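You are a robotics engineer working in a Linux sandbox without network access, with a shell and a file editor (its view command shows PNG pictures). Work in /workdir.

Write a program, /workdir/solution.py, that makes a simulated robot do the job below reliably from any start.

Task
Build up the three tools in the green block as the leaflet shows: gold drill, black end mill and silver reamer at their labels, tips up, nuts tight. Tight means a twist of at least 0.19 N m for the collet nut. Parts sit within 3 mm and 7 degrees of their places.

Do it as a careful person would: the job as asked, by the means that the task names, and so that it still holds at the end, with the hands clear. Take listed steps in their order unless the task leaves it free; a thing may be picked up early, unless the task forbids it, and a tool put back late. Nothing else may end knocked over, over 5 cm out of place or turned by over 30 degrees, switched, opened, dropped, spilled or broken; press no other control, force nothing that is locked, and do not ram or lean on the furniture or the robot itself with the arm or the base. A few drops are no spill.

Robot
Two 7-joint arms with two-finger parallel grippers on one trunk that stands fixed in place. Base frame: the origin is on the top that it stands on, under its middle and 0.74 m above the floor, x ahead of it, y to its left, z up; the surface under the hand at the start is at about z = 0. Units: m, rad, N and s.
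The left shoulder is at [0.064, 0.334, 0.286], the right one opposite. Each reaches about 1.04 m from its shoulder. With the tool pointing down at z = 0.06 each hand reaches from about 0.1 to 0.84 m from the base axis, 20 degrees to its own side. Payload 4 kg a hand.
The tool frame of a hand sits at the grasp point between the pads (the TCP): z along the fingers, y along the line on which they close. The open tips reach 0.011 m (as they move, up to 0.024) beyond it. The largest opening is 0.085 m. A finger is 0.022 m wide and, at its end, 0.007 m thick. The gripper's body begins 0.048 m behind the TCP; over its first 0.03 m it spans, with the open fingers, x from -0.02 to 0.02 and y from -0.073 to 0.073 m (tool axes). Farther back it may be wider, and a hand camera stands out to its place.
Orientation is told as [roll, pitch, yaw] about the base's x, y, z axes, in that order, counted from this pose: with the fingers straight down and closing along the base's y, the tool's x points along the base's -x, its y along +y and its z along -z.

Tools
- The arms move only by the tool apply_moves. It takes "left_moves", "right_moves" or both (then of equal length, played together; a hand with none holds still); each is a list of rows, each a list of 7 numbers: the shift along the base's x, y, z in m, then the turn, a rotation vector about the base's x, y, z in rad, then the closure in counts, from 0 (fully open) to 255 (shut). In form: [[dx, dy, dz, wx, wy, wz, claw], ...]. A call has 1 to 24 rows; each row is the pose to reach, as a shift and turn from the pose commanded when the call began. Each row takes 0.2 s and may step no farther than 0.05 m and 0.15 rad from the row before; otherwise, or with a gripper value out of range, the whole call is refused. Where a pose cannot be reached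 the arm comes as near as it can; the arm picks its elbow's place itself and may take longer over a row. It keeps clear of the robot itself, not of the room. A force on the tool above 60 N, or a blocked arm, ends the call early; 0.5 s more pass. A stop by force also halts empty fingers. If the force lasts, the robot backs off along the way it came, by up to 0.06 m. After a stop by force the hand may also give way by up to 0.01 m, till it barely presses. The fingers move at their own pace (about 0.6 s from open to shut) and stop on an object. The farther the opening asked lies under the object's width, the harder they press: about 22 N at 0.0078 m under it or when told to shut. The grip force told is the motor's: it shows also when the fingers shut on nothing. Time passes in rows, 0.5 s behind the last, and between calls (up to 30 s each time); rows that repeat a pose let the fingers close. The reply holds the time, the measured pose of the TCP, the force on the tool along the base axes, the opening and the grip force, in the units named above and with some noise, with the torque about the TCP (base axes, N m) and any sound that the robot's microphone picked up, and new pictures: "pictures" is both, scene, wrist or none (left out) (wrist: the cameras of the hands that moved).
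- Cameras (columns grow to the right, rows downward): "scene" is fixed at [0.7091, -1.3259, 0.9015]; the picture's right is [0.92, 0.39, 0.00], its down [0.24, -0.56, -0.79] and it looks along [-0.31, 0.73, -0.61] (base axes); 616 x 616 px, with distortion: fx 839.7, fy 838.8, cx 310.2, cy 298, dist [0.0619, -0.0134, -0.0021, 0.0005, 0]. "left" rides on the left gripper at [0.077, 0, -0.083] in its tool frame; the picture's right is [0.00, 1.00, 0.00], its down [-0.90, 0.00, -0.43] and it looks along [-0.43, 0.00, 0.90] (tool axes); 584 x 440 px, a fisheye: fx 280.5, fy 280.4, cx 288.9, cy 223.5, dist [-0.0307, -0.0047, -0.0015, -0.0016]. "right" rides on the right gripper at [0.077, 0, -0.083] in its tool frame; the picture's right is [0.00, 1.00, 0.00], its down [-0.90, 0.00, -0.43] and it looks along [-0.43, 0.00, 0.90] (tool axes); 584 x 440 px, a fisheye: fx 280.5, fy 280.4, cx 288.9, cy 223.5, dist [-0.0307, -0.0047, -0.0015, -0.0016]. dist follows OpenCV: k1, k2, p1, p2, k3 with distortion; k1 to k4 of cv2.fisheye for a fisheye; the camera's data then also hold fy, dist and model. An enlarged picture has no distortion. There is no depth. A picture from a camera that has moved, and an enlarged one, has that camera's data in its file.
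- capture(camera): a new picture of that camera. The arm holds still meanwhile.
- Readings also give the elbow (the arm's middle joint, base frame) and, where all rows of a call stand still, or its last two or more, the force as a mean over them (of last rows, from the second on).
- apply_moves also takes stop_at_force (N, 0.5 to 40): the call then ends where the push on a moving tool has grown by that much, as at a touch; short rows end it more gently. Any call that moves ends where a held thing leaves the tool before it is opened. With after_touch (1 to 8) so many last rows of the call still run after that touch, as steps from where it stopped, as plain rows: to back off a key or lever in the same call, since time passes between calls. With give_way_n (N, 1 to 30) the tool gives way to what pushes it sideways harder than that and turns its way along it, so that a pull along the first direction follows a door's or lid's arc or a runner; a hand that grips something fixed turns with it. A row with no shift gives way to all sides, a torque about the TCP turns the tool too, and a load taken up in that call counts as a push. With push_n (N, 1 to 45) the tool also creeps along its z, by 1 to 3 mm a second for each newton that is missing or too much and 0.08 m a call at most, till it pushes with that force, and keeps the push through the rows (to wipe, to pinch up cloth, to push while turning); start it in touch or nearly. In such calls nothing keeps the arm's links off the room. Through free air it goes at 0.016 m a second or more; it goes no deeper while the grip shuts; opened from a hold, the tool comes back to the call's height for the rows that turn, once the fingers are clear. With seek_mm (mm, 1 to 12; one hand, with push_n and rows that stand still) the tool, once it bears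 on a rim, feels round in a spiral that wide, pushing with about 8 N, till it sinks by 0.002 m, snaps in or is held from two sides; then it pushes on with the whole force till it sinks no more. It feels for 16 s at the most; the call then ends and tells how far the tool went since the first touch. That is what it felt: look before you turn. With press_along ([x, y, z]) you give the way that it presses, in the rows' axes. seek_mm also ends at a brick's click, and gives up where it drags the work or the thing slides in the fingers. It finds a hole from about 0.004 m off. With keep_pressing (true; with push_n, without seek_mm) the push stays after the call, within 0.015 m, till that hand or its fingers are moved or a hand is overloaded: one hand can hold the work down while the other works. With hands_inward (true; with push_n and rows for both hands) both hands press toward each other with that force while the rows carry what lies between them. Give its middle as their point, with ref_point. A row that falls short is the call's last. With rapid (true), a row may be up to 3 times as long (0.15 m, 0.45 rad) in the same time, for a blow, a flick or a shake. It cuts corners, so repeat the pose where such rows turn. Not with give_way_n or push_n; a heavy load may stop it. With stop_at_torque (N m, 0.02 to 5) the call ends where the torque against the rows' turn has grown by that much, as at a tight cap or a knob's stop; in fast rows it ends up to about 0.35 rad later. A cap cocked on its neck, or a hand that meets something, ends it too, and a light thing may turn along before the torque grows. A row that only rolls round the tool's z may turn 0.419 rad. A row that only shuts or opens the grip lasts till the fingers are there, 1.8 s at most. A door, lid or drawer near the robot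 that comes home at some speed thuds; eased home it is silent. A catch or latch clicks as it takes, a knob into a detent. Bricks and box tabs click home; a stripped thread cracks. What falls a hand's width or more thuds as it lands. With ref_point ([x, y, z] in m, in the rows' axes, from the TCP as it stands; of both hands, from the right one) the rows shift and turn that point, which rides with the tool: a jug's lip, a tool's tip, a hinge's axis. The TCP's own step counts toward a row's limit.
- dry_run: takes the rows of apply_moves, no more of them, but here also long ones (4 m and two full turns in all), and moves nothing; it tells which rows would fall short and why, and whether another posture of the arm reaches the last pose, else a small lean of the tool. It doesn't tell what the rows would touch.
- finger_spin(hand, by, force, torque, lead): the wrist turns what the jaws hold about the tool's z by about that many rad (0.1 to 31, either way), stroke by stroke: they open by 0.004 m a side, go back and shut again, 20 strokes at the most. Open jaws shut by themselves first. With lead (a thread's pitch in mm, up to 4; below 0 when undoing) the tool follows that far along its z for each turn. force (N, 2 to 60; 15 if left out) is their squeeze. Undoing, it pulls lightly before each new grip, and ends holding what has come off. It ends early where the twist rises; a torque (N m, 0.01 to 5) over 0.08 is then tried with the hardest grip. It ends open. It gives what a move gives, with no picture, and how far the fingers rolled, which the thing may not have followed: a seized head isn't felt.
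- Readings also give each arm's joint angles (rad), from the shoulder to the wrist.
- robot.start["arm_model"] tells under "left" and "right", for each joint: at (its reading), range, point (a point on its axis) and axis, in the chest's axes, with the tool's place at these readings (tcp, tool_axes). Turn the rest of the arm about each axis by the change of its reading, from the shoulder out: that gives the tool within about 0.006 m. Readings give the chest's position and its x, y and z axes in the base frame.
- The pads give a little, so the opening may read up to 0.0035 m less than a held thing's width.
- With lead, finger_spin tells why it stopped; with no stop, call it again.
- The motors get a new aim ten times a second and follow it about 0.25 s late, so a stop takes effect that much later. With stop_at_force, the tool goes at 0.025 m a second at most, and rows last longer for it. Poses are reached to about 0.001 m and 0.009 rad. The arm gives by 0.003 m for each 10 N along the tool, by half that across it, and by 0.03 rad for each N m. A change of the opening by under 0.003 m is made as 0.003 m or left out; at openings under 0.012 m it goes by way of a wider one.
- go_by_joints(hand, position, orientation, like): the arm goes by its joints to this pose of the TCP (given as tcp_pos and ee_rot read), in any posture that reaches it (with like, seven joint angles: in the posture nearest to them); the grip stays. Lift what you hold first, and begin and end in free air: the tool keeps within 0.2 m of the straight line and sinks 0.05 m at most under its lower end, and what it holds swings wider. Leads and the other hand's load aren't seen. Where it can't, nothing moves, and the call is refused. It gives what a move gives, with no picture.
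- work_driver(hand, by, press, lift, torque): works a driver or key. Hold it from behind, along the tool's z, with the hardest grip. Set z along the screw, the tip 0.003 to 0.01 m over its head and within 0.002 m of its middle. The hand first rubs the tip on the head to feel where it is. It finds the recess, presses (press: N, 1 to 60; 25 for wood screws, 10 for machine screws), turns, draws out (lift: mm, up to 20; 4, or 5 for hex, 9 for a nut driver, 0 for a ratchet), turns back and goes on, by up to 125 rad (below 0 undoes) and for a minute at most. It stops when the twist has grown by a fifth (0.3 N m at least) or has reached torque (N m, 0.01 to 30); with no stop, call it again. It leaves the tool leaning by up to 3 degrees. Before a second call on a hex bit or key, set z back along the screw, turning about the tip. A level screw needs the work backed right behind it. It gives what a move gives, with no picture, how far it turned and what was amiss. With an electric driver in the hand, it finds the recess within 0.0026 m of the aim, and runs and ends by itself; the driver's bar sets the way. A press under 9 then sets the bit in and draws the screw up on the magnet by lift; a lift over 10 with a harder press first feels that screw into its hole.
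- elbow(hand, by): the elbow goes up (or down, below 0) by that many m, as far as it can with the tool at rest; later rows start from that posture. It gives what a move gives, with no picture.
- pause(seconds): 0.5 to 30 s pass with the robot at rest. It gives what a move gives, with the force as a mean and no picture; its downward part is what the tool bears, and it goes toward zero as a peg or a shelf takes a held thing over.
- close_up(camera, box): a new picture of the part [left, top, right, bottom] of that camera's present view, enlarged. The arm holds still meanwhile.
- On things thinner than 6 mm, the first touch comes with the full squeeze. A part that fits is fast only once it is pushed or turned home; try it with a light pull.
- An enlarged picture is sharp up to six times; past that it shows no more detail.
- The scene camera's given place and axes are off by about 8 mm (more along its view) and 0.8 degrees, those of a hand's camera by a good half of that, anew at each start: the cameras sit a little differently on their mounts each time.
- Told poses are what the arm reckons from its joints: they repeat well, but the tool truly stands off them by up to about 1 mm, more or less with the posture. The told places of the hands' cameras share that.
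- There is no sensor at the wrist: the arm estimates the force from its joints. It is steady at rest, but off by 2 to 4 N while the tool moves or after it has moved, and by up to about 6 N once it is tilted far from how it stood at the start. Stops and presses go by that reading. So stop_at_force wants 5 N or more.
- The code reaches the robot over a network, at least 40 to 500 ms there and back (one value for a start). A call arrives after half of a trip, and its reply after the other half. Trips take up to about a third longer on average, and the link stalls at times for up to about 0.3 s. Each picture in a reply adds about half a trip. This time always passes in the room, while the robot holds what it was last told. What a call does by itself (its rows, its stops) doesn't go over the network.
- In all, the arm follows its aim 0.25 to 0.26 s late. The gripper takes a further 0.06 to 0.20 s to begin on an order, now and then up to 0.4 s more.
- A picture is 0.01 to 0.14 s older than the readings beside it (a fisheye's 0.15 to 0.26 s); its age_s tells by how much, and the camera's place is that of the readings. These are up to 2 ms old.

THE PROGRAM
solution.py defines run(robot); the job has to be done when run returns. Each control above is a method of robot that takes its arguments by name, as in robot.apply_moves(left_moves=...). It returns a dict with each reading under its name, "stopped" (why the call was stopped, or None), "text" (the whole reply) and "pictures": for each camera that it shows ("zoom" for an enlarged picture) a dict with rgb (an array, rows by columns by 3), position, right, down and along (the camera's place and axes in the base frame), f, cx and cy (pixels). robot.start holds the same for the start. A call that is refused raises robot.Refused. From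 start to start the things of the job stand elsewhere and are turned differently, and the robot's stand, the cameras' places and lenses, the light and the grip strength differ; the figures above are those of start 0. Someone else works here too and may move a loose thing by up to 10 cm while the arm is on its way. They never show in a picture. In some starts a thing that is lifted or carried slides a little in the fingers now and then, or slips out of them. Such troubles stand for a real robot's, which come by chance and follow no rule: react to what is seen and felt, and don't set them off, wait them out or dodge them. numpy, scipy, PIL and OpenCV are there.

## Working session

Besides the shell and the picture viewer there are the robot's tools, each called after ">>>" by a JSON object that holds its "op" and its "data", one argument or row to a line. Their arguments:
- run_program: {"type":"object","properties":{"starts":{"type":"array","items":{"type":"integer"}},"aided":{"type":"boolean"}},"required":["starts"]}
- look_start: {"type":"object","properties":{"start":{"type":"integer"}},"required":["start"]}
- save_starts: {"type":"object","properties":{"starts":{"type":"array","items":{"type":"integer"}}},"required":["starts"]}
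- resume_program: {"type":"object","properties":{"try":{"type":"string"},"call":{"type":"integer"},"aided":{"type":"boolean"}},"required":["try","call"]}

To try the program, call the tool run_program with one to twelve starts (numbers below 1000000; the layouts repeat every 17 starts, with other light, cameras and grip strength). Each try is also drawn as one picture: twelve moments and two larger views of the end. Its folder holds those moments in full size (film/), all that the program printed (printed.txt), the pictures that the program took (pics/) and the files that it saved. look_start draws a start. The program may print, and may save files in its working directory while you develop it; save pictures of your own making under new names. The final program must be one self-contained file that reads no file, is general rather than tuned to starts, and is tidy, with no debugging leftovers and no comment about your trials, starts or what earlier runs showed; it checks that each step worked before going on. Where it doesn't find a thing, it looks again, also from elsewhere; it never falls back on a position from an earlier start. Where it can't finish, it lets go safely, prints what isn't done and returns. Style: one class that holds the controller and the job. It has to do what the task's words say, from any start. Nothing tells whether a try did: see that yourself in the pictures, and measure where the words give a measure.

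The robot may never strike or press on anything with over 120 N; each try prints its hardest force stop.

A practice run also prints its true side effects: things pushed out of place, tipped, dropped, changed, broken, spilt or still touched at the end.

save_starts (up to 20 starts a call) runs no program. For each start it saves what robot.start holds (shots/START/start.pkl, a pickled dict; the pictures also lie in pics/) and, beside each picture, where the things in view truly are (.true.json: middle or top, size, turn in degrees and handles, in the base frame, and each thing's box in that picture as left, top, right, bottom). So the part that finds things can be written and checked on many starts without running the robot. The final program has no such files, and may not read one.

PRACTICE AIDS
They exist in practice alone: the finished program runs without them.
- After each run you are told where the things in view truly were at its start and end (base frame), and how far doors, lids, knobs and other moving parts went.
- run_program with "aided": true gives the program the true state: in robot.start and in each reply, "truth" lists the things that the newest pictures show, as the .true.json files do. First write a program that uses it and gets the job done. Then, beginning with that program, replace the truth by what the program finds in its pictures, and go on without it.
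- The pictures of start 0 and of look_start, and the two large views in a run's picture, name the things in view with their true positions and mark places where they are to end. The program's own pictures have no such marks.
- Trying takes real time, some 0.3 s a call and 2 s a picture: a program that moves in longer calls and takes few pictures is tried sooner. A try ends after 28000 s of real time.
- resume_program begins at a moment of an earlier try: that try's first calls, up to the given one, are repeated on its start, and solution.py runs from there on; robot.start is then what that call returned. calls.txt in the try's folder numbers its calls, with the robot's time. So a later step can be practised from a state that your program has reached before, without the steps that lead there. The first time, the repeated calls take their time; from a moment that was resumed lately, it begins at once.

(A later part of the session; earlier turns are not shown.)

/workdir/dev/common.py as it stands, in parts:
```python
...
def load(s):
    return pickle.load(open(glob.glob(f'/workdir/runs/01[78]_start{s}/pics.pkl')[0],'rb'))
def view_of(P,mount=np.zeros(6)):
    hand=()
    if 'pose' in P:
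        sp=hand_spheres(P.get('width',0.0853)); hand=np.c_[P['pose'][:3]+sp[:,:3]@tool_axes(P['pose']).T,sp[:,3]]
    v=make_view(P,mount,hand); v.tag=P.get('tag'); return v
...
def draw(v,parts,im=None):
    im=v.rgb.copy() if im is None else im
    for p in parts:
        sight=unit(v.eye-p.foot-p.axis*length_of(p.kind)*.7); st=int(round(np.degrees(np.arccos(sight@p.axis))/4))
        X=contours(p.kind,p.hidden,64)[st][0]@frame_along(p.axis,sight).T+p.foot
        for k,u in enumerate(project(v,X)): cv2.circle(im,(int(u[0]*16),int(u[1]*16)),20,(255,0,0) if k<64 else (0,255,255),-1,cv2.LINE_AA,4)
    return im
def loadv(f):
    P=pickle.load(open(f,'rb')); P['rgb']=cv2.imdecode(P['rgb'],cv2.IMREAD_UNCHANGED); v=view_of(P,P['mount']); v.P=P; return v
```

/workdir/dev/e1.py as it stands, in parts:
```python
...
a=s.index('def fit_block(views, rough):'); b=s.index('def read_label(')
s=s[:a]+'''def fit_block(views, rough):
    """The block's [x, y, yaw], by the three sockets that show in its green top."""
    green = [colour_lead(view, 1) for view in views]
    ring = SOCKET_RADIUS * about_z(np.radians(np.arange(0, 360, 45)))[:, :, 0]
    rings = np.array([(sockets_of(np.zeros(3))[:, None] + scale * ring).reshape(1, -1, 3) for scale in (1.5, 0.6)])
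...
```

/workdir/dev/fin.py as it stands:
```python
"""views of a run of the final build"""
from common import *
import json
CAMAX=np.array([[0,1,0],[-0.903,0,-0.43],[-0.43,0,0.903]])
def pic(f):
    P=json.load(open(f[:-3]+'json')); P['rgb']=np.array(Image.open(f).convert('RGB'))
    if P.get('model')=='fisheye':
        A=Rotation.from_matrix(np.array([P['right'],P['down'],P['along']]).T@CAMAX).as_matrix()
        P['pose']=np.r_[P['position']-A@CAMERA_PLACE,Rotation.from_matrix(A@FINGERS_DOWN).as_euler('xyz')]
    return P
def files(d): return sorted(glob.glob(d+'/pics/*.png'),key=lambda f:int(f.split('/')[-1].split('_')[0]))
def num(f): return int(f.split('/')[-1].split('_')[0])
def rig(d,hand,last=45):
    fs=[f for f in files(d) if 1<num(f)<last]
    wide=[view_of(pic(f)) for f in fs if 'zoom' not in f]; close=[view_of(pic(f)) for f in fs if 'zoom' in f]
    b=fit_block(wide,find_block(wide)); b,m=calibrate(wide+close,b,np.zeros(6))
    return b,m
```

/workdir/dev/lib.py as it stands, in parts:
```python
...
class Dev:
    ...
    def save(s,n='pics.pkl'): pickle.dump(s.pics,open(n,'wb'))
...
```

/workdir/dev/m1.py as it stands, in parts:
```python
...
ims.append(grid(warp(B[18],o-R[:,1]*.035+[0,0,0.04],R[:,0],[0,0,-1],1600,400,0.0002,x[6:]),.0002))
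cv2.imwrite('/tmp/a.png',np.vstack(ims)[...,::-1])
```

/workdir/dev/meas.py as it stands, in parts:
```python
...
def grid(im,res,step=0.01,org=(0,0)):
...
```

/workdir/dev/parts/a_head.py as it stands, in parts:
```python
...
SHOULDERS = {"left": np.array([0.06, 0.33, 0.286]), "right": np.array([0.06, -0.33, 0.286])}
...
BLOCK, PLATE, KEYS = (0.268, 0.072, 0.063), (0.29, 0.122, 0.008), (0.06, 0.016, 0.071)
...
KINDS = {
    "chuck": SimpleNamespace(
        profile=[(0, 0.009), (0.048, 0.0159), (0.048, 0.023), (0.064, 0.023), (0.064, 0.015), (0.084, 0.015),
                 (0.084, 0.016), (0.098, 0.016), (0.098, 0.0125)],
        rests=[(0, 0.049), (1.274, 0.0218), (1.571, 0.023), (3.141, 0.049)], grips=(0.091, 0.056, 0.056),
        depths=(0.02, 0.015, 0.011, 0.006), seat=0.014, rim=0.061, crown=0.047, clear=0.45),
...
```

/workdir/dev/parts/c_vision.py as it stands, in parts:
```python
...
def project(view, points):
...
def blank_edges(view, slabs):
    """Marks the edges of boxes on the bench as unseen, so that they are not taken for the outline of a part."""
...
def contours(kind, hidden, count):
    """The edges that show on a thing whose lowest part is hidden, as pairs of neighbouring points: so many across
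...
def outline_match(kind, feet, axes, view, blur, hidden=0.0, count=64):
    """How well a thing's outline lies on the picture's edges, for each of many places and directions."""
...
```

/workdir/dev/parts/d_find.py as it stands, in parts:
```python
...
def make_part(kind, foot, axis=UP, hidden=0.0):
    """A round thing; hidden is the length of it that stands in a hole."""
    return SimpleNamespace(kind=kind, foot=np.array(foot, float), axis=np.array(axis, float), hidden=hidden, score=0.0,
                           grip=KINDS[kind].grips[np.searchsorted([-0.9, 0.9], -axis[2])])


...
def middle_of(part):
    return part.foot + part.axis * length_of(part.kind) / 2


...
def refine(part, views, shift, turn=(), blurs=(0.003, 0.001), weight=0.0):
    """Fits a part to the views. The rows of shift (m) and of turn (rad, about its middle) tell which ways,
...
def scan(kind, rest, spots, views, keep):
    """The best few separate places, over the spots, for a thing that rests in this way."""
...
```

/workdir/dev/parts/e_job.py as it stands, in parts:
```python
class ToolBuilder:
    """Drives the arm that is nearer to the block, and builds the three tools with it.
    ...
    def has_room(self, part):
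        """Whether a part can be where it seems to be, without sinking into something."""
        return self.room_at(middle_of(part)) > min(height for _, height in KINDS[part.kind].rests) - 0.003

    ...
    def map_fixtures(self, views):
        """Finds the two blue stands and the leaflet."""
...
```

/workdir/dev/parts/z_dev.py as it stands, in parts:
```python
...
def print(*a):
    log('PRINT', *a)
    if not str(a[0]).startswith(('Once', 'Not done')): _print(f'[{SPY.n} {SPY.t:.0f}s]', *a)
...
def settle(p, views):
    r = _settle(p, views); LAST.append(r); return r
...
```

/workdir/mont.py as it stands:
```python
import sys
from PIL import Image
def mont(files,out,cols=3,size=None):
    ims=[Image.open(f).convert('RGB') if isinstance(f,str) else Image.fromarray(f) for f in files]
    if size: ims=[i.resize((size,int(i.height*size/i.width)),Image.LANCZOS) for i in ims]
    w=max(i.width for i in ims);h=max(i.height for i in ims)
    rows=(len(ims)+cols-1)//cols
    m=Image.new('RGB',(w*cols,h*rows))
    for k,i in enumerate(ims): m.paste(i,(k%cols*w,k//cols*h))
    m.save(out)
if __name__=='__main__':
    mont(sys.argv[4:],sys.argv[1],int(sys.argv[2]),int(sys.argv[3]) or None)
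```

View /workdir/runs/032_start102/film.png

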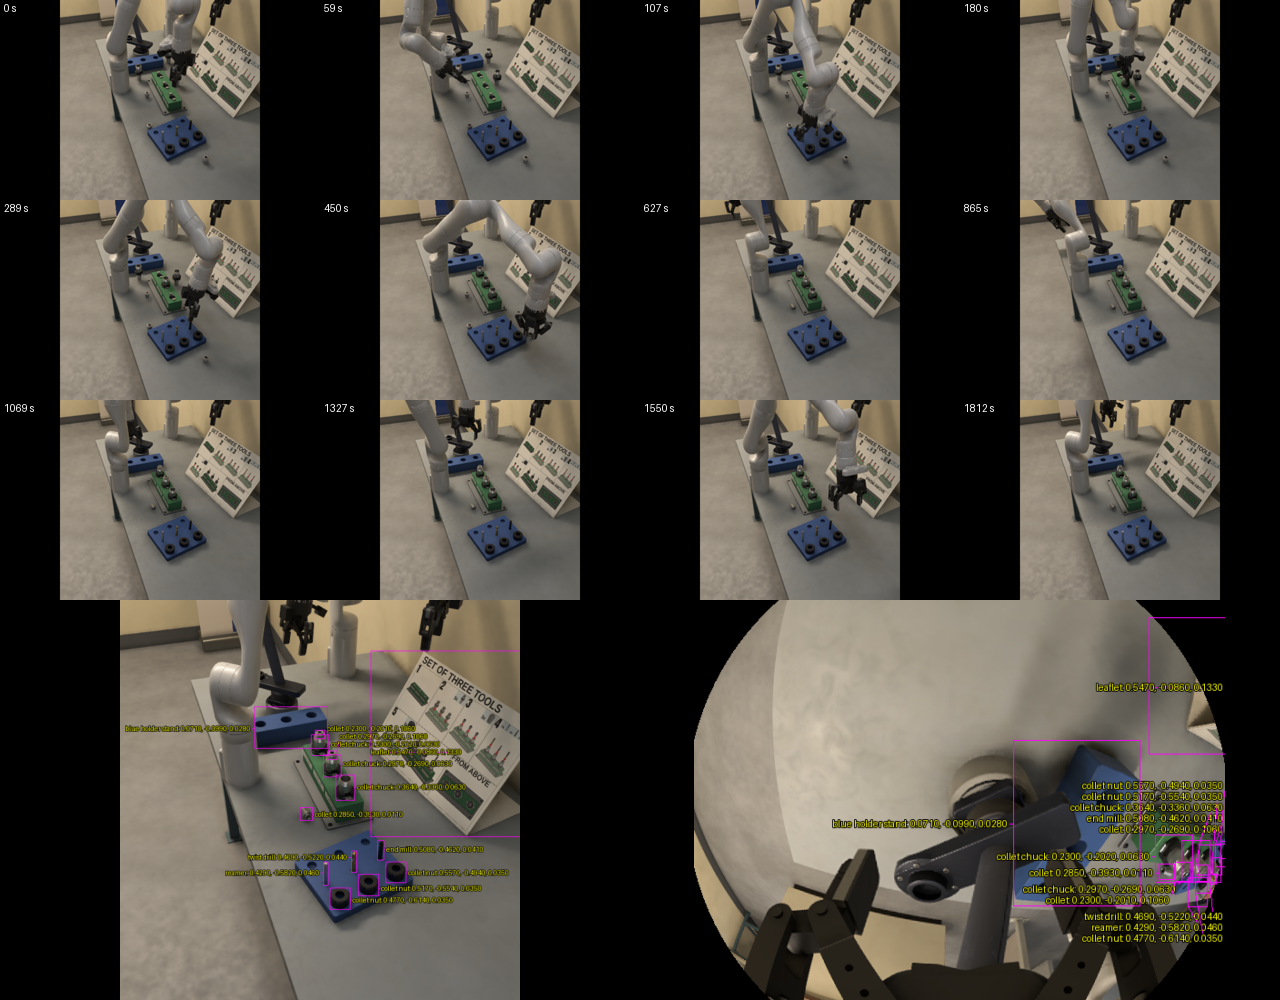

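```bash
cd /workdir/dev; cat > t1.py <<'E'
from fin import *
d='../runs/032_start102'
b,m=rig(d,'right'); print(b,m)
T=np.array([0.285,-0.393,0.011])
calls={int(l.split()[0]):float(l.split()[1]) for l in open(d+'/calls.txt')}
ims=[]
for f in files(d):
    n=num(f)
    if n<2 or calls.get(n-1,0)<500: continue
    P=pic(f); v=view_of(P,m); u=project(v,T)
    h,w=v.seen.shape
    aim=v.eye+v.axes[2]*(v.eye[2]-0.012)/-v.axes[2][2]
    ins=0<u[0]<w and 0<u[1]<h and v.seen[int(u[1]),int(u[0])]>0
    if 'zoom' in f: print(n,calls.get(n-1),'aim',aim.round(3),'IN' if ins else '')
    else: print(n,calls.get(n-1),'wide','IN' if ins else '')
    if ins and len(ims)<30:
        r=0.05/np.linalg.norm(v.eye-T)*v.focal[0]
        im=cv2.resize(cv2.getRectSubPix(v.rgb,(int(2*r),int(2*r)),tuple(map(float,u))),(200,200),interpolation=cv2.INTER_CUBIC); cv2.putText(im,f[-16:-4],(4,16),0,.5,(255,0,0)); ims.append(im)
ims+=[0*ims[0]]*(-len(ims)%6)
Image.fromarray(np.vstack([np.hstack(ims[i:i+6]) for i in range(0,len(ims),6)])).save('/tmp/a.png')
E
python3 t1.py | head -120
```

```text
[ 0.2963 -0.2691  5.498 ] [-0.0035 -0.0001 -0.0014 -0.0114 -0.0022  0.0023]
243 509.9 aim [ 0.332 -0.353  0.012] IN
245 512.1 aim [ 0.453 -0.391  0.012] 
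250 523.8 aim [ 0.621 -0.606  0.012] 
259 541.9 aim [ 0.316 -0.303  0.012] IN
264 550.1 aim [ 0.317 -0.303  0.012] IN
267 559.6 aim [ 0.37  -0.147  0.012] 
270 564.0 aim [ 0.32  -0.517  0.012] 
278 582.0 aim [ 0.199 -0.227  0.012] 
284 592.7 aim [ 0.199 -0.227  0.012] 
286 595.2 aim [ 0.349 -0.274  0.012] 
290 602.4 aim [ 0.165 -0.282  0.012] 
300 634.6 wide 
302 637.7 wide IN
304 641.3 wide IN
306 652.1 wide IN
309 661.5 wide IN
311 676.1 wide IN
313 679.8 wide IN
315 683.3 wide IN
319 690.9 aim [ 0.422 -0.61   0.012] 
321 693.0 aim [ 0.453 -0.565  0.012] 
323 697.5 aim [ 0.481 -0.513  0.012] 
326 708.6 aim [ 0.465 -0.565  0.012] 
328 712.4 aim [ 0.503 -0.504  0.012] 
330 715.6 aim [ 0.52  -0.454  0.012] 
332 719.2 aim [ 0.4   -0.527  0.012] 
334 723.8 aim [ 0.428 -0.477  0.012] 
336 728.1 aim [ 0.46  -0.429  0.012] 
350 775.8 aim [ 0.202 -0.183  0.012] 
352 778.9 aim [ 0.26  -0.183  0.012] 
356 792.8 aim [-0.051  0.041  0.012] 
365 823.5 aim [ 0.184 -0.247  0.012] 
367 828.9 aim [ 0.223 -0.213  0.012] 
371 864.8 aim [-0.16   0.011  0.012] 
374 870.3 aim [ 0.093 -0.165  0.012] 
377 880.2 aim [ 0.007 -0.23   0.012] 
386 901.2 aim [ 0.362 -0.299  0.012] 
388 905.9 aim [ 0.377 -0.352  0.012] 
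390 909.6 aim [ 0.245 -0.412  0.012] IN
392 913.0 aim [ 0.247 -0.367  0.012] IN
394 918.2 aim [ 0.286 -0.348  0.012] IN
397 925.6 aim [ 0.192 -0.097  0.012] 
400 934.5 aim [ 0.186 -0.151  0.012] 
411 961.9 aim [-0.123 -0.035  0.012] 
415 972.3 aim [ 0.155 -0.175  0.012] 
417 990.0 aim [ 0.208 -0.186  0.012] 
422 1000.8 aim [-0.209 -0.032  0.012] 
427 1010.0 aim [-0.161 -0.018  0.012] 
431 1018.4 aim [ 0.026 -0.022  0.012] 
433 1026.1 aim [-0.008 -0.122  0.012] 
448 1064.6 aim [-0.185  0.034  0.012] 
451 1069.2 aim [-0.221 -0.052  0.012] 
457 1083.9 wide IN
459 1086.7 wide IN
461 1092.4 wide IN
463 1104.7 wide IN
465 1110.4 wide IN
467 1114.2 wide IN
470 1120.9 wide 
472 1124.4 wide IN
483 1166.2 aim [ 0.217 -0.206  0.012] 
485 1170.3 aim [ 0.155 -0.206  0.012] 
492 1191.9 aim [-0.082 -0.061  0.012] 
496 1199.1 aim [ 0.188 -0.161  0.012] 
498 1203.7 aim [ 0.225 -0.186  0.012] 
512 1240.0 aim [ 0.373 -0.338  0.012] 
515 1246.3 aim [ 0.416 -0.37   0.012] 
517 1251.9 aim [ 0.272 -0.44   0.012] IN
520 1259.6 aim [ 0.239 -0.402  0.012] IN
522 1265.4 aim [ 0.254 -0.359  0.012] IN
525 1269.1 aim [ 0.223 -0.219  0.012] 
527 1274.4 aim [ 0.178 -0.264  0.012] 
531 1283.5 aim [ 0.671 -0.23   0.012] 
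533 1286.4 aim [ 0.682 -0.222  0.012] 
535 1291.3 aim [ 0.617 -0.243  0.012] 
540 1307.6 aim [-0.014 -0.23   0.012] 
543 1318.1 aim [ 0.085 -0.193  0.012] 
546 1322.0 aim [-0.105 -0.014  0.012] 
551 1341.5 aim [ 0.253 -0.212  0.012] 
554 1350.0 aim [ 0.203 -0.164  0.012] 
561 1367.1 aim [-0.111  0.007  0.012] 
565 1377.8 aim [ 0.346 -0.34   0.012] IN
567 1380.8 aim [ 0.376 -0.296  0.012] IN
584 1428.5 aim [ 0.686 -0.172  0.012] 
586 1432.8 aim [ 0.703 -0.195  0.012] 
588 1436.4 aim [ 0.618 -0.222  0.012] 
591 1444.0 aim [ 0.656 -0.141  0.012] 
594 1450.3 aim [ 0.642 -0.141  0.012] 
598 1460.4 aim [ 0.662 -0.148  0.012] 
600 1463.5 aim [ 0.677 -0.198  0.012] 
603 1467.2 aim [ 0.703 -0.191  0.012] 
605 1478.0 aim [ 0.698 -0.225  0.012] 
607 1480.9 aim [ 0.605 -0.077  0.012] 
609 1487.0 aim [ 0.562 -0.069  0.012] 
612 1492.4 aim [ 0.56  -0.194  0.012] 
615 1502.3 aim [ 0.525 -0.208  0.012] 
618 1508.5 aim [ 0.54  -0.23   0.012] 
621 1518.9 aim [ 0.524 -0.156  0.012] 
624 1530.2 wide IN
626 1537.5 wide IN
628 1544.3 wide IN
630 1549.7 wide IN
632 1554.3 wide IN
634 1557.9 wide IN
636 1563.2 wide IN
638 1568.0 wide IN
643 1576.3 aim [-0.05   0.009  0.012] 
647 1596.8 aim [ 0.25  -0.193  0.012] 
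649 1607.1 aim [ 0.191 -0.163  0.012] 
664 1651.9 aim [ 0.189 -0.217  0.012] 
666 1655.9 aim [ 0.223 -0.193  0.012] 
670 1665.6 aim [-0.128  0.073  0.012] 
674 1674.1 aim [ 0.231 -0.215  0.012] 
676 1676.1 aim [ 0.196 -0.263  0.012] 
680 1684.9 aim [-0.124  0.001  0.012] 
687 1708.3 aim [ 0.388 -0.363  0.012] 
689 1713.3 aim [ 0.373 -0.306  0.012] 
700 1735.7 aim [ 0.365 -0.281  0.012] 
702 1741.0 aim [ 0.38  -0.348  0.012] 
```

View /tmp/a.png

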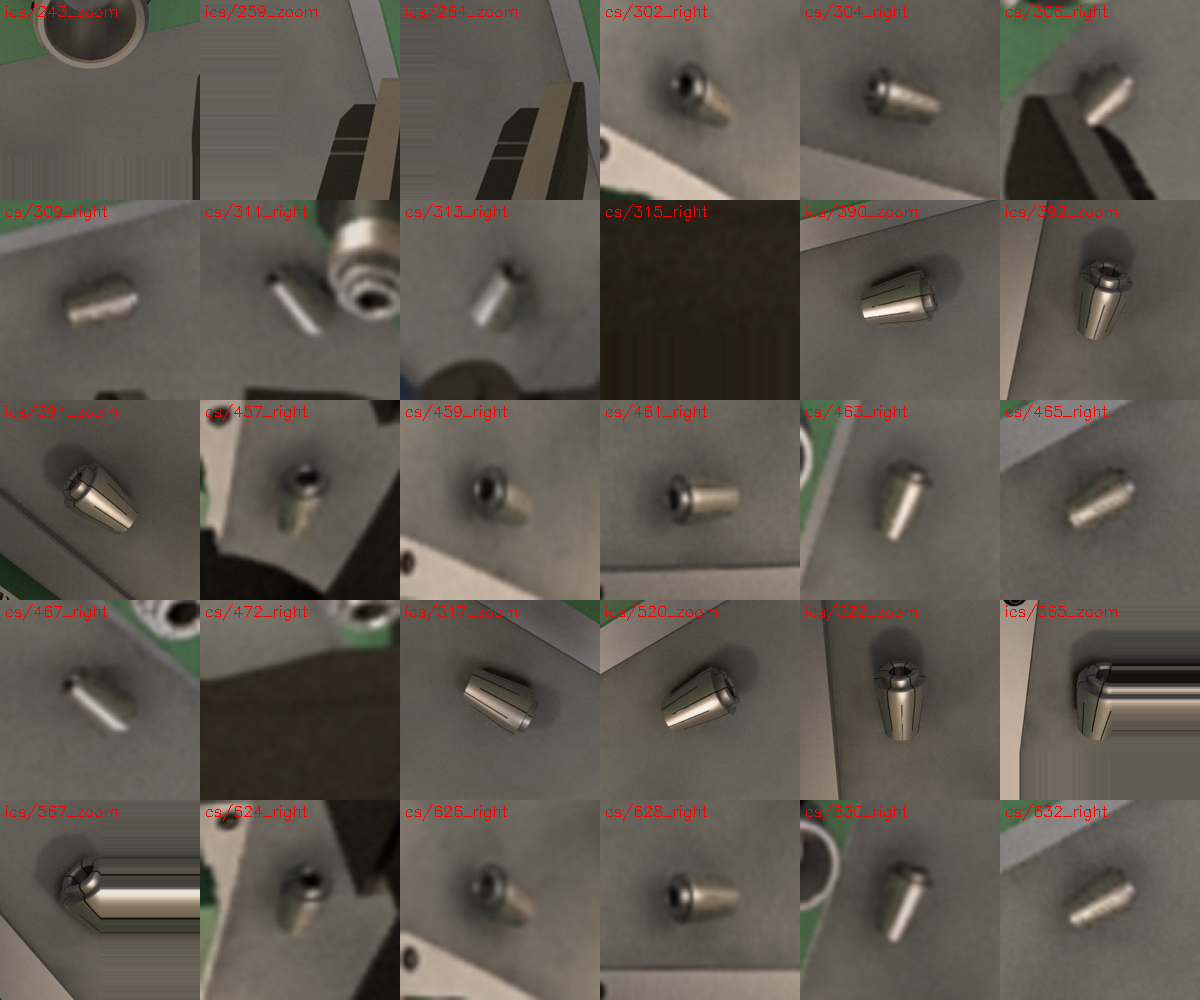

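```bash
cd /workdir/dev; cat > t2.py <<'E'
from fin import *
d='../runs/032_start102'
b,m=rig(d,'right'); print(b,m)
T=np.array([0.285,-0.393,0.0])
ims=[]
for ns in [(390,392,394),(517,520,522)]:
    views=[]
    for n in ns:
        v=view_of(pic(f'{d}/pics/{n}_zoom.png'),m); views.append(blank_edges(v,[(b,PLATE),(b,BLOCK)]))
        spots=T+grid(np.arange(-.03,.03,.003),np.arange(-.03,.03,.003),[0])
        fits=[p for rest in KINDS['collet'].rests for p in scan('collet',rest,spots,views,3)]
        fits=[settle(p,views) for p in sorted(fits,key=certainty)[-4:]]
        print(n,[(round(p.score,2),middle_of(p).round(4),p.axis.round(2)) for p in fits[::-1]][:3])
        p=max(fits,key=certainty)
        print('   per view',[outline_match('collet',p.foot[None],p.axis[None],v,0.001).round(2) for v in views])
    for v in views:
        u=project(v,middle_of(p)); r=0.035/np.linalg.norm(v.eye-T)*v.focal[0]
        ims.append(cv2.resize(cv2.getRectSubPix(draw(v,[p]),(int(2*r),int(2*r)),tuple(map(float,u))),(400,400),interpolation=cv2.INTER_CUBIC))
Image.fromarray(np.vstack([np.hstack(ims[i:i+3]) for i in range(0,len(ims),3)])).save('/tmp/a.png')
E
python3 t2.py
```

```text
[ 0.2963 -0.2691  5.498 ] [-0.0035 -0.0001 -0.0014 -0.0114 -0.0022  0.0023]
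390 [(np.float64(0.31), array([ 0.2854, -0.3923,  0.0111]), array([ 0.74, -0.66,  0.13])), (np.float64(0.23), array([ 0.2807, -0.3878,  0.0111]), array([-0.67,  0.73,  0.13])), (np.float64(0.12), array([ 0.2775, -0.4011,  0.0111]), array([ 0.8 , -0.59,  0.13]))]
   per view [array([0.31], dtype=float32)]
392 [(np.float64(0.28), array([ 0.2844, -0.3932,  0.0111]), array([ 0.75, -0.65,  0.13])), (np.float64(0.23), array([ 0.2845, -0.391 ,  0.0111]), array([-0.76,  0.55, -0.34])), (np.float64(0.23), array([ 0.2845, -0.391 ,  0.0111]), array([-0.76,  0.55, -0.34]))]
   per view [array([0.28], dtype=float32), array([0.28], dtype=float32)]
394 [(np.float64(0.26), array([ 0.2847, -0.3931,  0.0111]), array([ 0.72, -0.68,  0.13])), (np.float64(0.19), array([ 0.2816, -0.3915,  0.0074]), array([-0.67,  0.69, -0.29])), (np.float64(0.2), array([ 0.2815, -0.391 ,  0.0068]), array([-0.73,  0.64, -0.25]))]
   per view [array([0.29], dtype=float32), array([0.24], dtype=float32), array([0.26], dtype=float32)]
517 [(np.float64(0.35), array([ 0.2844, -0.3936,  0.0111]), array([ 0.74, -0.66,  0.13])), (np.float64(0.35), array([ 0.2845, -0.3936,  0.0111]), array([ 0.74, -0.66,  0.13])), (np.float64(0.13), array([ 0.2806, -0.3899,  0.0111]), array([-0.82,  0.56,  0.13]))]
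   per view [array([0.35], dtype=float32)]
520 [(np.float64(0.28), array([ 0.2844, -0.3935,  0.0111]), array([ 0.74, -0.66,  0.13])), (np.float64(0.23), array([ 0.2838, -0.3904,  0.0097]), array([-0.77,  0.59, -0.25])), (np.float64(0.09), array([ 0.2892, -0.3893,  0.0111]), array([-0.06,  0.99,  0.13]))]
   per view [array([0.33], dtype=float32), array([0.23], dtype=float32)]
522 [(np.float64(0.25), array([ 0.2844, -0.3933,  0.0111]), array([ 0.73, -0.67,  0.13])), (np.float64(0.2), array([ 0.2839, -0.3898,  0.0108]), array([-0.77,  0.59, -0.24])), (np.float64(0.07), array([ 0.2886, -0.3933,  0.0111]), array([-0.05,  0.99,  0.13]))]
   per view [array([0.31], dtype=float32), array([0.24], dtype=float32), array([0.2], dtype=float32)]
```

View /tmp/a.png

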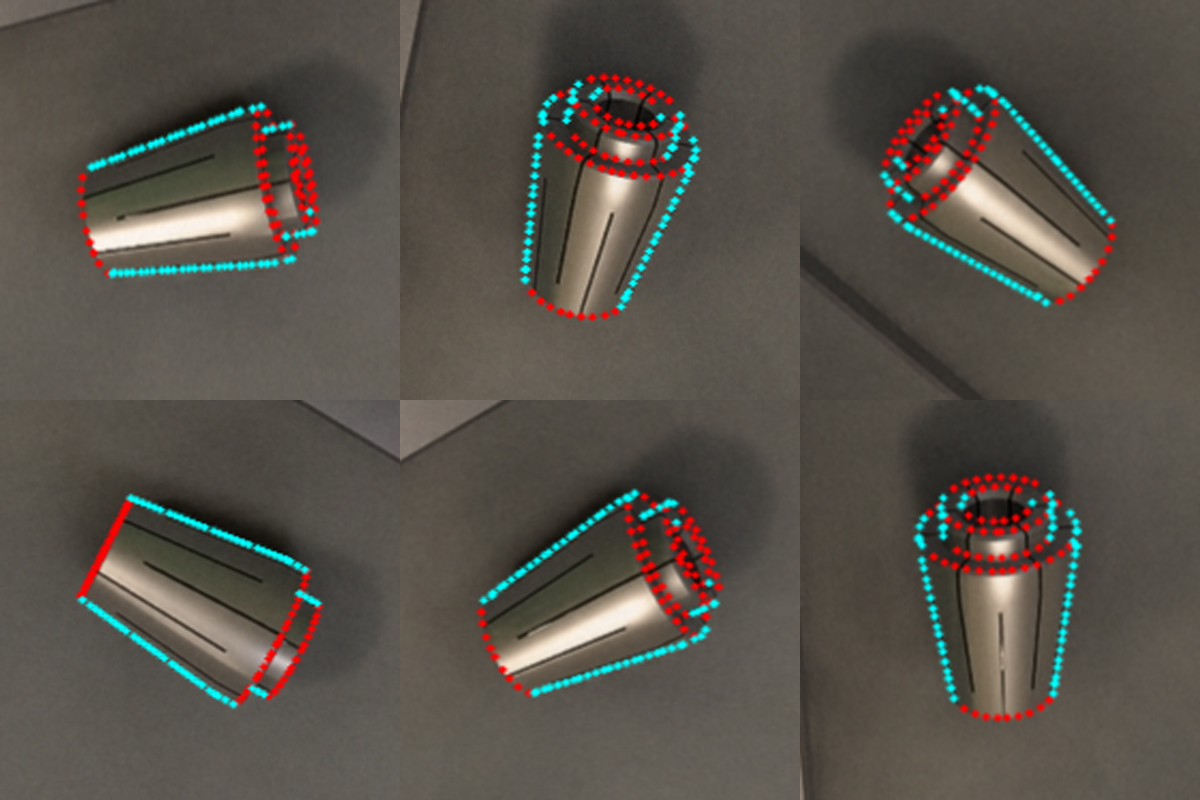

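```bash
cd /workdir/dev; cat > t1.py <<'E'
from fin import *
d='../runs/032_start105'
b,m=rig(d,'left'); print(b,m)
Ts=np.array([[0.002, 0.126, 0.035],[0.055, 0.077, 0.035],[0.108, 0.028, 0.035]])
calls={int(l.split()[0]):float(l.split()[1]) for l in open(d+'/calls.txt')}
rows=[[],[],[]]
for f in files(d):
    n=num(f)
    if n<2: continue
    P=pic(f); v=view_of(P,m)
    h,w=v.seen.shape
    aim=v.eye+v.axes[2]*(v.eye[2]-0.035)/-v.axes[2][2]
    s=''
    for k,T in enumerate(Ts):
        u=project(v,T)
        ins=0<u[0]<w and 0<u[1]<h and v.seen[int(u[1]),int(u[0])]>0
        if ins: s+=f' IN{k}'
        if ins and len(rows[k])<16:
            r=0.05/np.linalg.norm(v.eye-T)*v.focal[0]
            im=cv2.resize(cv2.getRectSubPix(v.rgb,(int(2*r),int(2*r)),tuple(map(float,u))),(160,160),interpolation=cv2.INTER_CUBIC); cv2.putText(im,f.split('/')[-1][:-4],(4,16),0,.5,(255,0,0)); rows[k].append(im)
    if n<200: print(n,calls.get(n-1),'aim '+str(aim.round(3)) if 'zoom' in f else 'wide',s)
ims=sum([r+[np.zeros((160,160,3),np.uint8)]*(16-len(r)) for r in rows],[])
Image.fromarray(np.vstack([np.hstack(ims[i:i+8]) for i in range(0,len(ims),8)])).save('/tmp/a.png')
E
python3 t1.py | head -120
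```

```text
[0.2955 0.2684 3.9267] [ 0.0011  0.0017 -0.017   0.002   0.0011  0.0058]
4 7.3 wide 
6 12.0 wide 
9 20.3 wide 
12 20.7 wide 
13 24.8 aim [0.388 0.266 0.035] 
14 24.9 aim [0.388 0.267 0.035] 
16 25.1 wide  IN1 IN2
17 25.3 aim [0.255 0.323 0.035] 
18 29.4 aim [0.255 0.323 0.035] 
19 29.5 aim [0.255 0.323 0.035] 
22 33.1 wide  IN0 IN1 IN2
23 33.2 aim [0.27  0.2   0.035] 
24 37.5 aim [0.27  0.2   0.035] 
26 44.4 wide  IN0 IN1 IN2
29 52.9 wide  IN1 IN2
35 67.1 aim [0.392 0.307 0.035] 
37 71.7 aim [0.339 0.226 0.035] 
40 76.2 aim [0.246 0.157 0.035] 
43 82.7 aim [0.486 0.205 0.035] 
46 87.4 aim [0.297 0.53  0.035] 
49 95.6 aim [0.285 0.479 0.035] 
51 102.1 aim [0.222 0.316 0.035] 
54 107.3 aim [0.184 0.352 0.035] 
56 112.0 aim [0.371 0.163 0.035] 
60 119.8 aim [0.424 0.149 0.035] 
63 126.9 aim [0.156 0.288 0.035] 
65 128.6 aim [0.187 0.39  0.035] 
67 131.8 aim [0.158 0.415 0.035] 
72 137.4 aim [0.096 0.067 0.035]  IN0 IN1 IN2
76 150.5 aim [0.117 0.069 0.035]  IN1 IN2
79 153.9 aim [0.146 0.12  0.035]  IN2
81 157.2 aim [0.105 0.167 0.035]  IN1
83 161.1 aim [0.06  0.152 0.035]  IN0 IN1
86 171.0 aim [0.011 0.218 0.035]  IN0
88 174.4 aim [0.07  0.22  0.035]  IN0
106 222.6 aim [-0.01   0.167  0.035]  IN0 IN1
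109 228.8 aim [0.032 0.157 0.035]  IN0
112 240.3 aim [0.044 0.116 0.035]  IN0 IN1
126 308.2 aim [-0.198 -0.042  0.035] 
134 324.5 aim [-0.126 -0.051  0.035] 
141 337.7 aim [0.188 0.596 0.035] 
144 342.4 aim [0.175 0.548 0.035] 
159 374.0 aim [-0.06  -0.027  0.035] 
170 393.0 aim [0.211 0.501 0.035] 
181 433.8 aim [-0.161 -0.04   0.035] 
196 472.9 wide  IN1 IN2
198 477.2 wide  IN0 IN1 IN2
```

View /tmp/a.png

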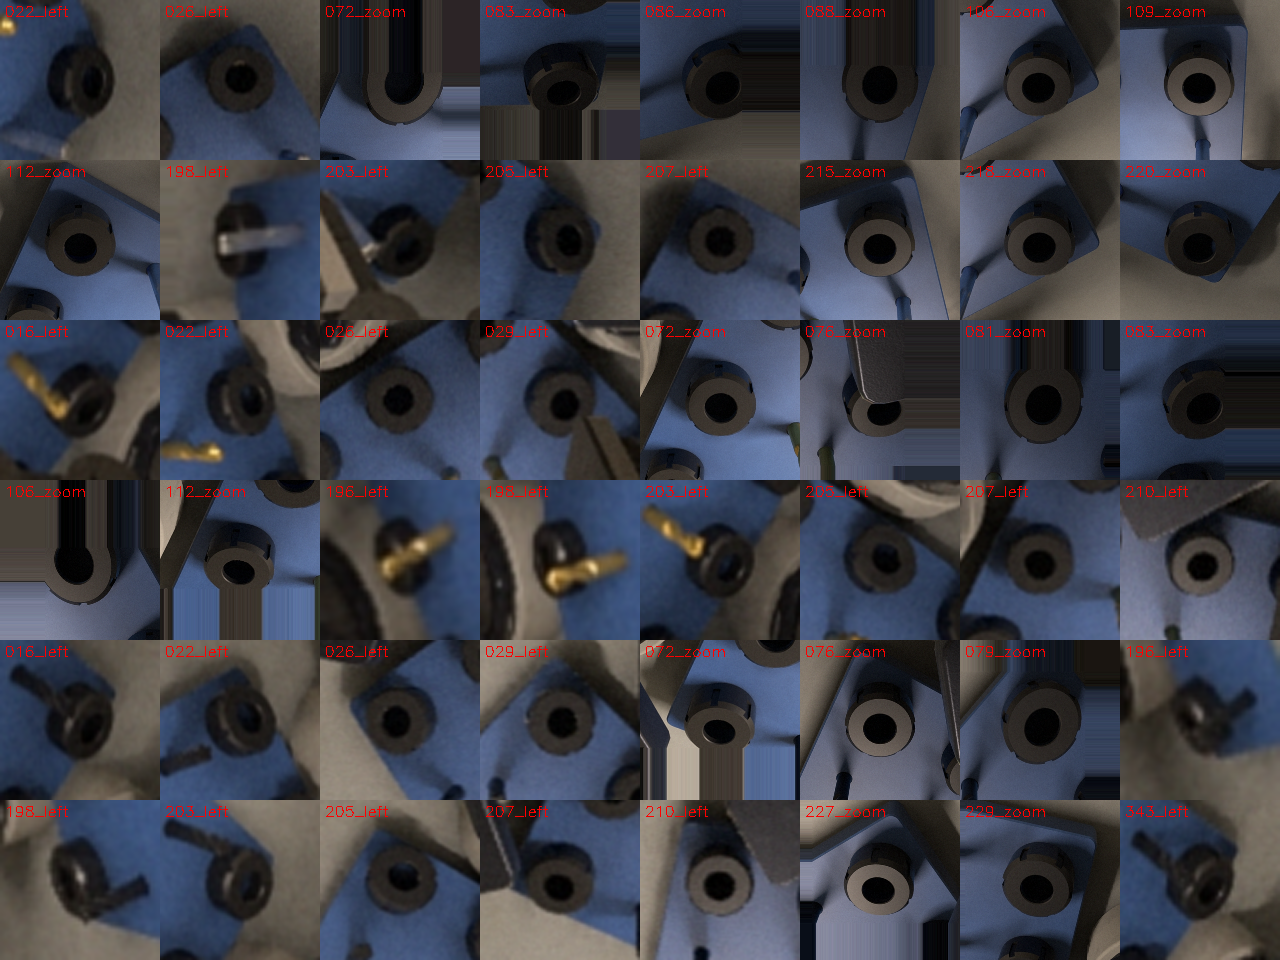

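```bash
cd /workdir/dev; cat > t2.py <<'E'
from fin import *
d='../runs/032_start105'
b,m=rig(d,'left',41); print(b,m)
J=SimpleNamespace()
T=np.array([0.002,0.126,0.024])
ims=[]
fs=[f for f in files(d) if 1<num(f)<30 and 'zoom' not in f]
wide=[view_of(pic(f),m) for f in fs]
class R: start=pickle.load(open(glob.glob('/workdir/runs/031_start37/state_*.pkl')[0],'rb'))['readings']; Refused=KeyError
J=ToolBuilder(R); J.hand='left'; J.shoulder=SHOULDERS['left']; J.block=b; J.map_fixtures(wide); print(J.slabs)
for ns in [(106,109,112),(215,218,220)]:
    views=[]
    for n in ns:
        v=view_of(pic(f'{d}/pics/{n}_zoom.png'),m); views.append(blank_edges(v,J.slabs))
        spots=T+grid(np.arange(-.03,.03,.003),np.arange(-.03,.03,.003),[0])
        fits=[p for rest in KINDS['nut'].rests for p in scan('nut',rest,spots,views,3)]
        fits=[settle(p,views) for p in sorted(fits,key=certainty)[-4:]]
        print(n,[(round(p.score,2),middle_of(p).round(4),p.axis.round(2),J.has_room(p)) for p in fits[::-1]][:3])
        p=max(fits,key=certainty)
        print('   per view',[outline_match('nut',p.foot[None],p.axis[None],v,0.001).round(2) for v in views])
    for v in views:
        u=project(v,middle_of(p)); r=0.045/np.linalg.norm(v.eye-T)*v.focal[0]
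        ims.append(cv2.resize(cv2.getRectSubPix(draw(v,[p],np.uint8(v.rgb*(0.5+0.5*v.seen[...,None]))),(int(2*r),int(2*r)),tuple(map(float,u))),(400,400),interpolation=cv2.INTER_CUBIC))
Image.fromarray(np.vstack([np.hstack(ims[i:i+3]) for i in range(0,len(ims),3)])).save('/tmp/a.png')
E
python3 t2.py
```

```text
[0.2955 0.2684 3.9267] [ 0.0011  0.0017 -0.017   0.002   0.0011  0.0058]
[(array([0.2955, 0.2684, 3.9267]), (0.29, 0.122, 0.008)), (array([0.0941, 0.1196, 3.9597]), (0.176, 0.204, 0.024)), (array([0.2955, 0.2684, 3.9267]), (0.268, 0.072, 0.063)), (array([0.4646, 0.4931, 7.0643]), (0.076, 0.23, 0.056))]
106 [(np.float64(0.26), array([0.0026, 0.1265, 0.035 ]), array([0., 0., 1.]), np.True_), (np.float64(0.19), array([0.0024, 0.1242, 0.035 ]), array([ 0., -0., -1.]), np.True_), (np.float64(0.2), array([0.0032, 0.1287, 0.035 ]), array([ 0., -0., -1.]), np.True_)]
   per view [array([0.26], dtype=float32)]
109 [(np.float64(0.28), array([0.0026, 0.1265, 0.035 ]), array([0., 0., 1.]), np.True_), (np.float64(0.23), array([0.001 , 0.1245, 0.035 ]), array([ 0., -0., -1.]), np.True_), (np.float64(0.22), array([0.0041, 0.1281, 0.035 ]), array([ 0., -0., -1.]), np.True_)]
   per view [array([0.26], dtype=float32), array([0.29], dtype=float32)]
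112 [(np.float64(0.27), array([0.0027, 0.1261, 0.035 ]), array([0., 0., 1.]), np.True_), (np.float64(0.19), array([0.001 , 0.1252, 0.035 ]), array([ 0., -0., -1.]), np.True_), (np.float64(0.19), array([0.001 , 0.1252, 0.035 ]), array([ 0., -0., -1.]), np.True_)]
   per view [array([0.18], dtype=float32), array([0.35], dtype=float32), array([0.27], dtype=float32)]
215 [(np.float64(0.35), array([0.0018, 0.1259, 0.035 ]), array([0., 0., 1.]), np.True_), (np.float64(0.28), array([0.0014, 0.1249, 0.035 ]), array([ 0., -0., -1.]), np.True_), (np.float64(0.25), array([0.0057, 0.1268, 0.035 ]), array([ 0.,  0., -1.]), np.True_)]
   per view [array([0.35], dtype=float32)]
218 [(np.float64(0.29), array([0.002 , 0.1261, 0.035 ]), array([0., 0., 1.]), np.True_), (np.float64(0.22), array([0.0019, 0.1246, 0.035 ]), array([ 0., -0., -1.]), np.True_), (np.float64(0.22), array([0.0019, 0.1246, 0.035 ]), array([ 0., -0., -1.]), np.True_)]
   per view [array([0.33], dtype=float32), array([0.24], dtype=float32)]
220 [(np.float64(0.27), array([0.0019, 0.126 , 0.035 ]), array([0., 0., 1.]), np.True_), (np.float64(0.19), array([0.0013, 0.1253, 0.035 ]), array([ 0.,  0., -1.]), np.True_), (np.float64(0.19), array([0.0012, 0.1252, 0.035 ]), array([ 0., -0., -1.]), np.True_)]
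   per view [array([0.35], dtype=float32), array([0.22], dtype=float32), array([0.23], dtype=float32)]
```

View /tmp/a.png

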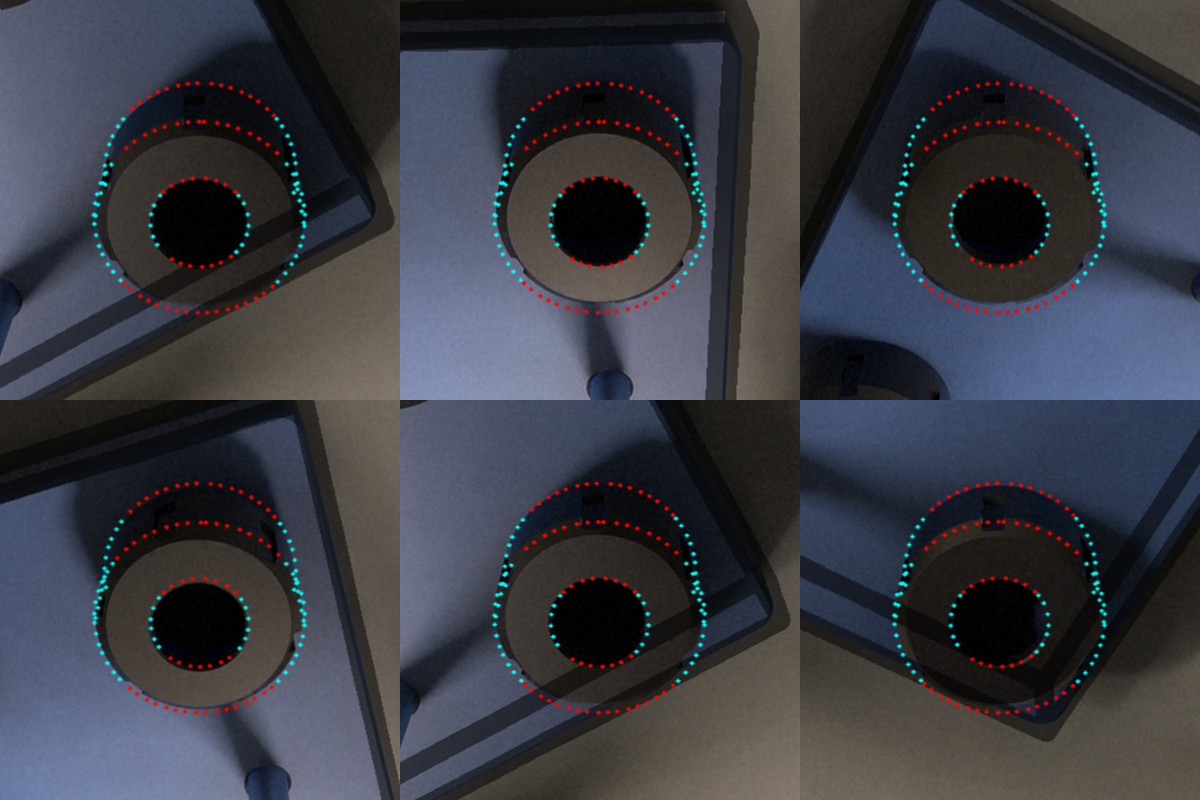

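```bash
cd /workdir/dev; cat > t3.py <<'E'
from common import *
import re
# gather close-ups of standing nuts with truth
S=[]
for d in sorted(glob.glob('../runs/031_*')):
    for f in sorted(glob.glob(d+'/o_*_insp.jpg'))+sorted(glob.glob(d+'/o_*_hover.jpg')):
        n=int(f.split('o_')[-1][:4]); 
        c=[g for g in glob.glob(d+'/v_*.pkl') if n-2<=int(g[-8:-4])<=n]
        if not c: continue
        v=loadv(sorted(c)[-1])
        if v.fisheye is not None: continue
        for t in v.P['truth'] or []:
            if t['name']=='collet nut' and t['tilt']==0 and abs(t['centre'][2]-0.035)<.001:
                u=project(v,np.array(t['centre']))
                if np.abs(u-np.array(v.seen.shape[::-1])/2).max()<90: S.append((sorted(c)[-1],t['centre']))
print(len(S)); pickle.dump(S,open('nuts.pkl','wb'))
ims=[]
for f,c in S[::max(1,len(S)//8)][:8]:
    v=loadv(f); u=project(v,np.array(c)); r=0.03/np.linalg.norm(v.eye-c)*v.focal[0]
    im=cv2.resize(cv2.getRectSubPix(v.rgb,(int(2*r),int(2*r)),tuple(map(float,u))),(380,380),interpolation=cv2.INTER_CUBIC)
    ims.append(np.uint8(255*(im/255)**0.55))
Image.fromarray(np.vstack([np.hstack(ims[i:i+4]) for i in range(0,8,4)])).save('/tmp/a.png')
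E
python3 t3.py; nproc
```

```text
99
2
```

View /tmp/a.png

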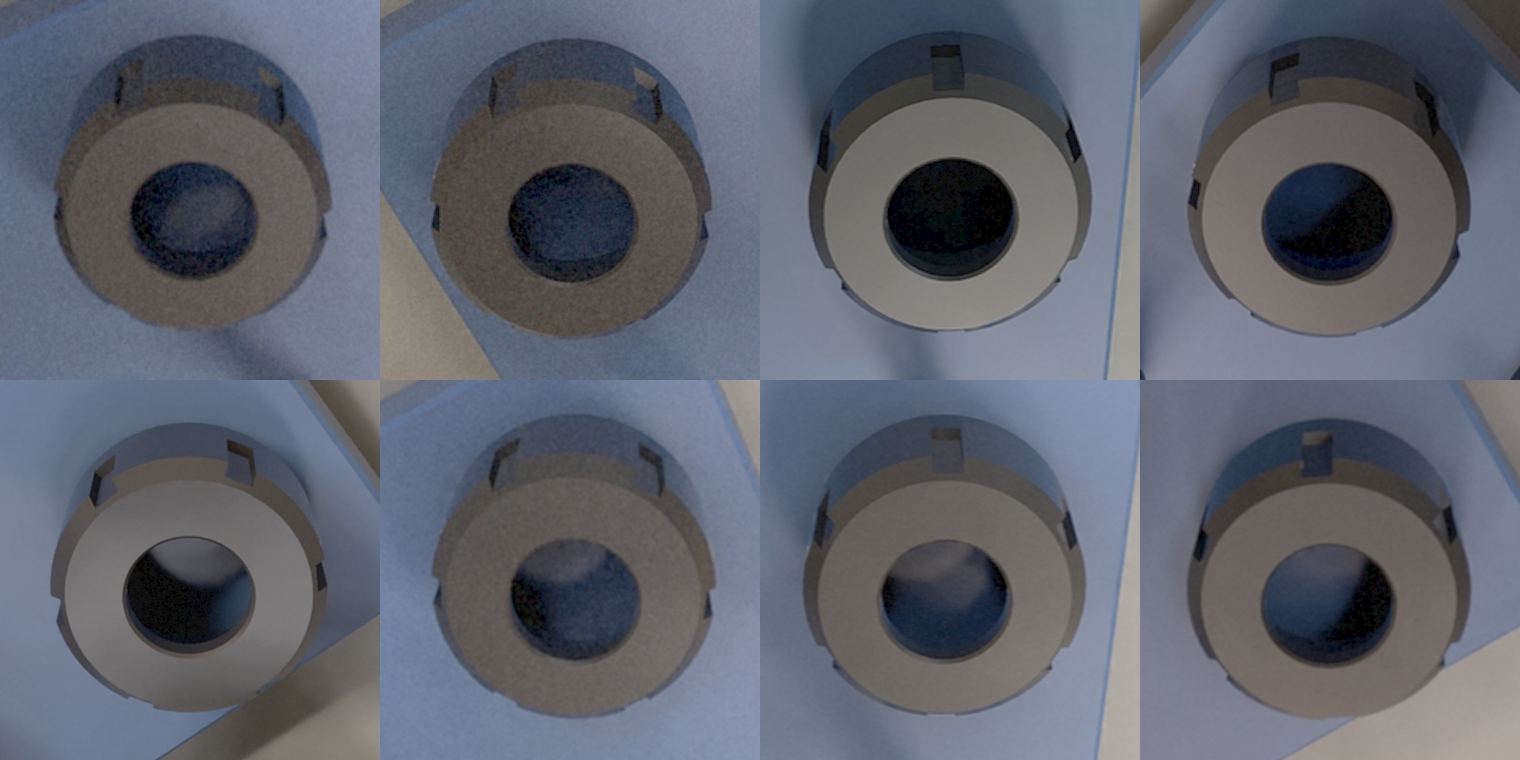

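```bash
cd /workdir/dev; cat > t4.py <<'E'
from common import *
S=pickle.load(open('nuts.pkl','rb'))[::4]
V=[(loadv(f),np.array(c)) for f,c in S]
def ev(prof):
    KINDS['nut'].profile=prof; contours.cache_clear()
    R=[]
    for v,c in V:
        p=make_part('nut',c-[0,0,0.011]); p=settle(refine(p,[v],0.002*np.eye(3)[:2],(),(0.004,0.002)),[v])
        R.append([p.score,*(1e3*(middle_of(p)-c)[:2])])
    R=np.array(R); return R[:,0].mean().round(3),R[:,0].min().round(3),np.sqrt((R[:,1:]**2).sum(1).mean()).round(2)
print('old',ev([(0,0.0165),(0,0.021),(0.022,0.021),(0.022,0.0098)]))
for h1,r1,r2 in [(0.018,0.0185,0.0098),(0.019,0.0185,0.0098),(0.017,0.0185,0.0098),(0.018,0.018,0.0098),(0.018,0.019,0.0098),(0.018,0.0185,0.0095),(0.018,0.0185,0.0101)]:
    print(h1,r1,r2,ev([(0,0.0165),(0,0.021),(h1,0.021),(0.022,r1),(0.022,r2)]))
E
time python3 t4.py
```

```text
old (np.float64(0.473), np.float64(0.328), np.float64(0.89))
0.018 0.0185 0.0098 (np.float64(0.563), np.float64(0.435), np.float64(1.0))
0.019 0.0185 0.0098 (np.float64(0.6), np.float64(0.469), np.float64(0.96))
0.017 0.0185 0.0098 (np.float64(0.536), np.float64(0.401), np.float64(1.05))
0.018 0.018 0.0098 (np.float64(0.511), np.float64(0.365), np.float64(1.04))
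0.018 0.019 0.0098 (np.float64(0.53), np.float64(0.391), np.float64(1.16))
0.018 0.0185 0.0095 (np.float64(0.545), np.float64(0.425), np.float64(0.98))
0.018 0.0185 0.0101 (np.float64(0.557), np.float64(0.424), np.float64(1.01))
real	0m7.138s
user	0m6.946s
sys	0m0.344s
```

```bash
cd /workdir/dev; sed -i '/^for h1,r1,r2/,$d' t4.py; cat >> t4.py <<'E'
for h1,r1,r2,R in [(0.019,0.0185,0.0098,.021),(0.0195,0.0185,0.0098,.021),(0.02,0.0185,0.0098,.021),(0.0195,0.0187,0.0098,.021),(0.0195,0.0183,0.0098,.021),(0.0195,0.0185,0.01,.021),(0.0195,0.0185,0.0098,.0208),(0.0195,0.0185,0.0098,.0212)]:
    print(h1,r1,r2,R,ev([(0,0.0165),(0,R),(h1,R),(0.022,r1),(0.022,r2)]))
for h0,r0 in [(0.001,0.02),(0.002,0.019),(0.0005,0.0205)]:
    print(h0,r0,ev([(0,0.0165),(0,r0),(h0,.021),(.0195,.021),(0.022,.0185),(0.022,.0098)]))
E
time python3 t4.py
```

```text
old (np.float64(0.473), np.float64(0.328), np.float64(0.89))
0.019 0.0185 0.0098 0.021 (np.float64(0.6), np.float64(0.469), np.float64(0.96))
0.0195 0.0185 0.0098 0.021 (np.float64(0.576), np.float64(0.425), np.float64(0.92))
0.02 0.0185 0.0098 0.021 (np.float64(0.537), np.float64(0.375), np.float64(0.94))
0.0195 0.0187 0.0098 0.021 (np.float64(0.575), np.float64(0.416), np.float64(0.95))
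0.0195 0.0183 0.0098 0.021 (np.float64(0.524), np.float64(0.392), np.float64(0.9))
0.0195 0.0185 0.01 0.021 (np.float64(0.574), np.float64(0.422), np.float64(0.91))
0.0195 0.0185 0.0098 0.0208 (np.float64(0.556), np.float64(0.416), np.float64(0.87))
0.0195 0.0185 0.0098 0.0212 (np.float64(0.548), np.float64(0.392), np.float64(1.01))
0.001 0.02 (np.float64(0.584), np.float64(0.457), np.float64(0.88))
0.002 0.019 (np.float64(0.565), np.float64(0.417), np.float64(0.87))
0.0005 0.0205 (np.float64(0.568), np.float64(0.422), np.float64(0.89))
real	0m8.919s
user	0m8.832s
sys	0m0.252s
```

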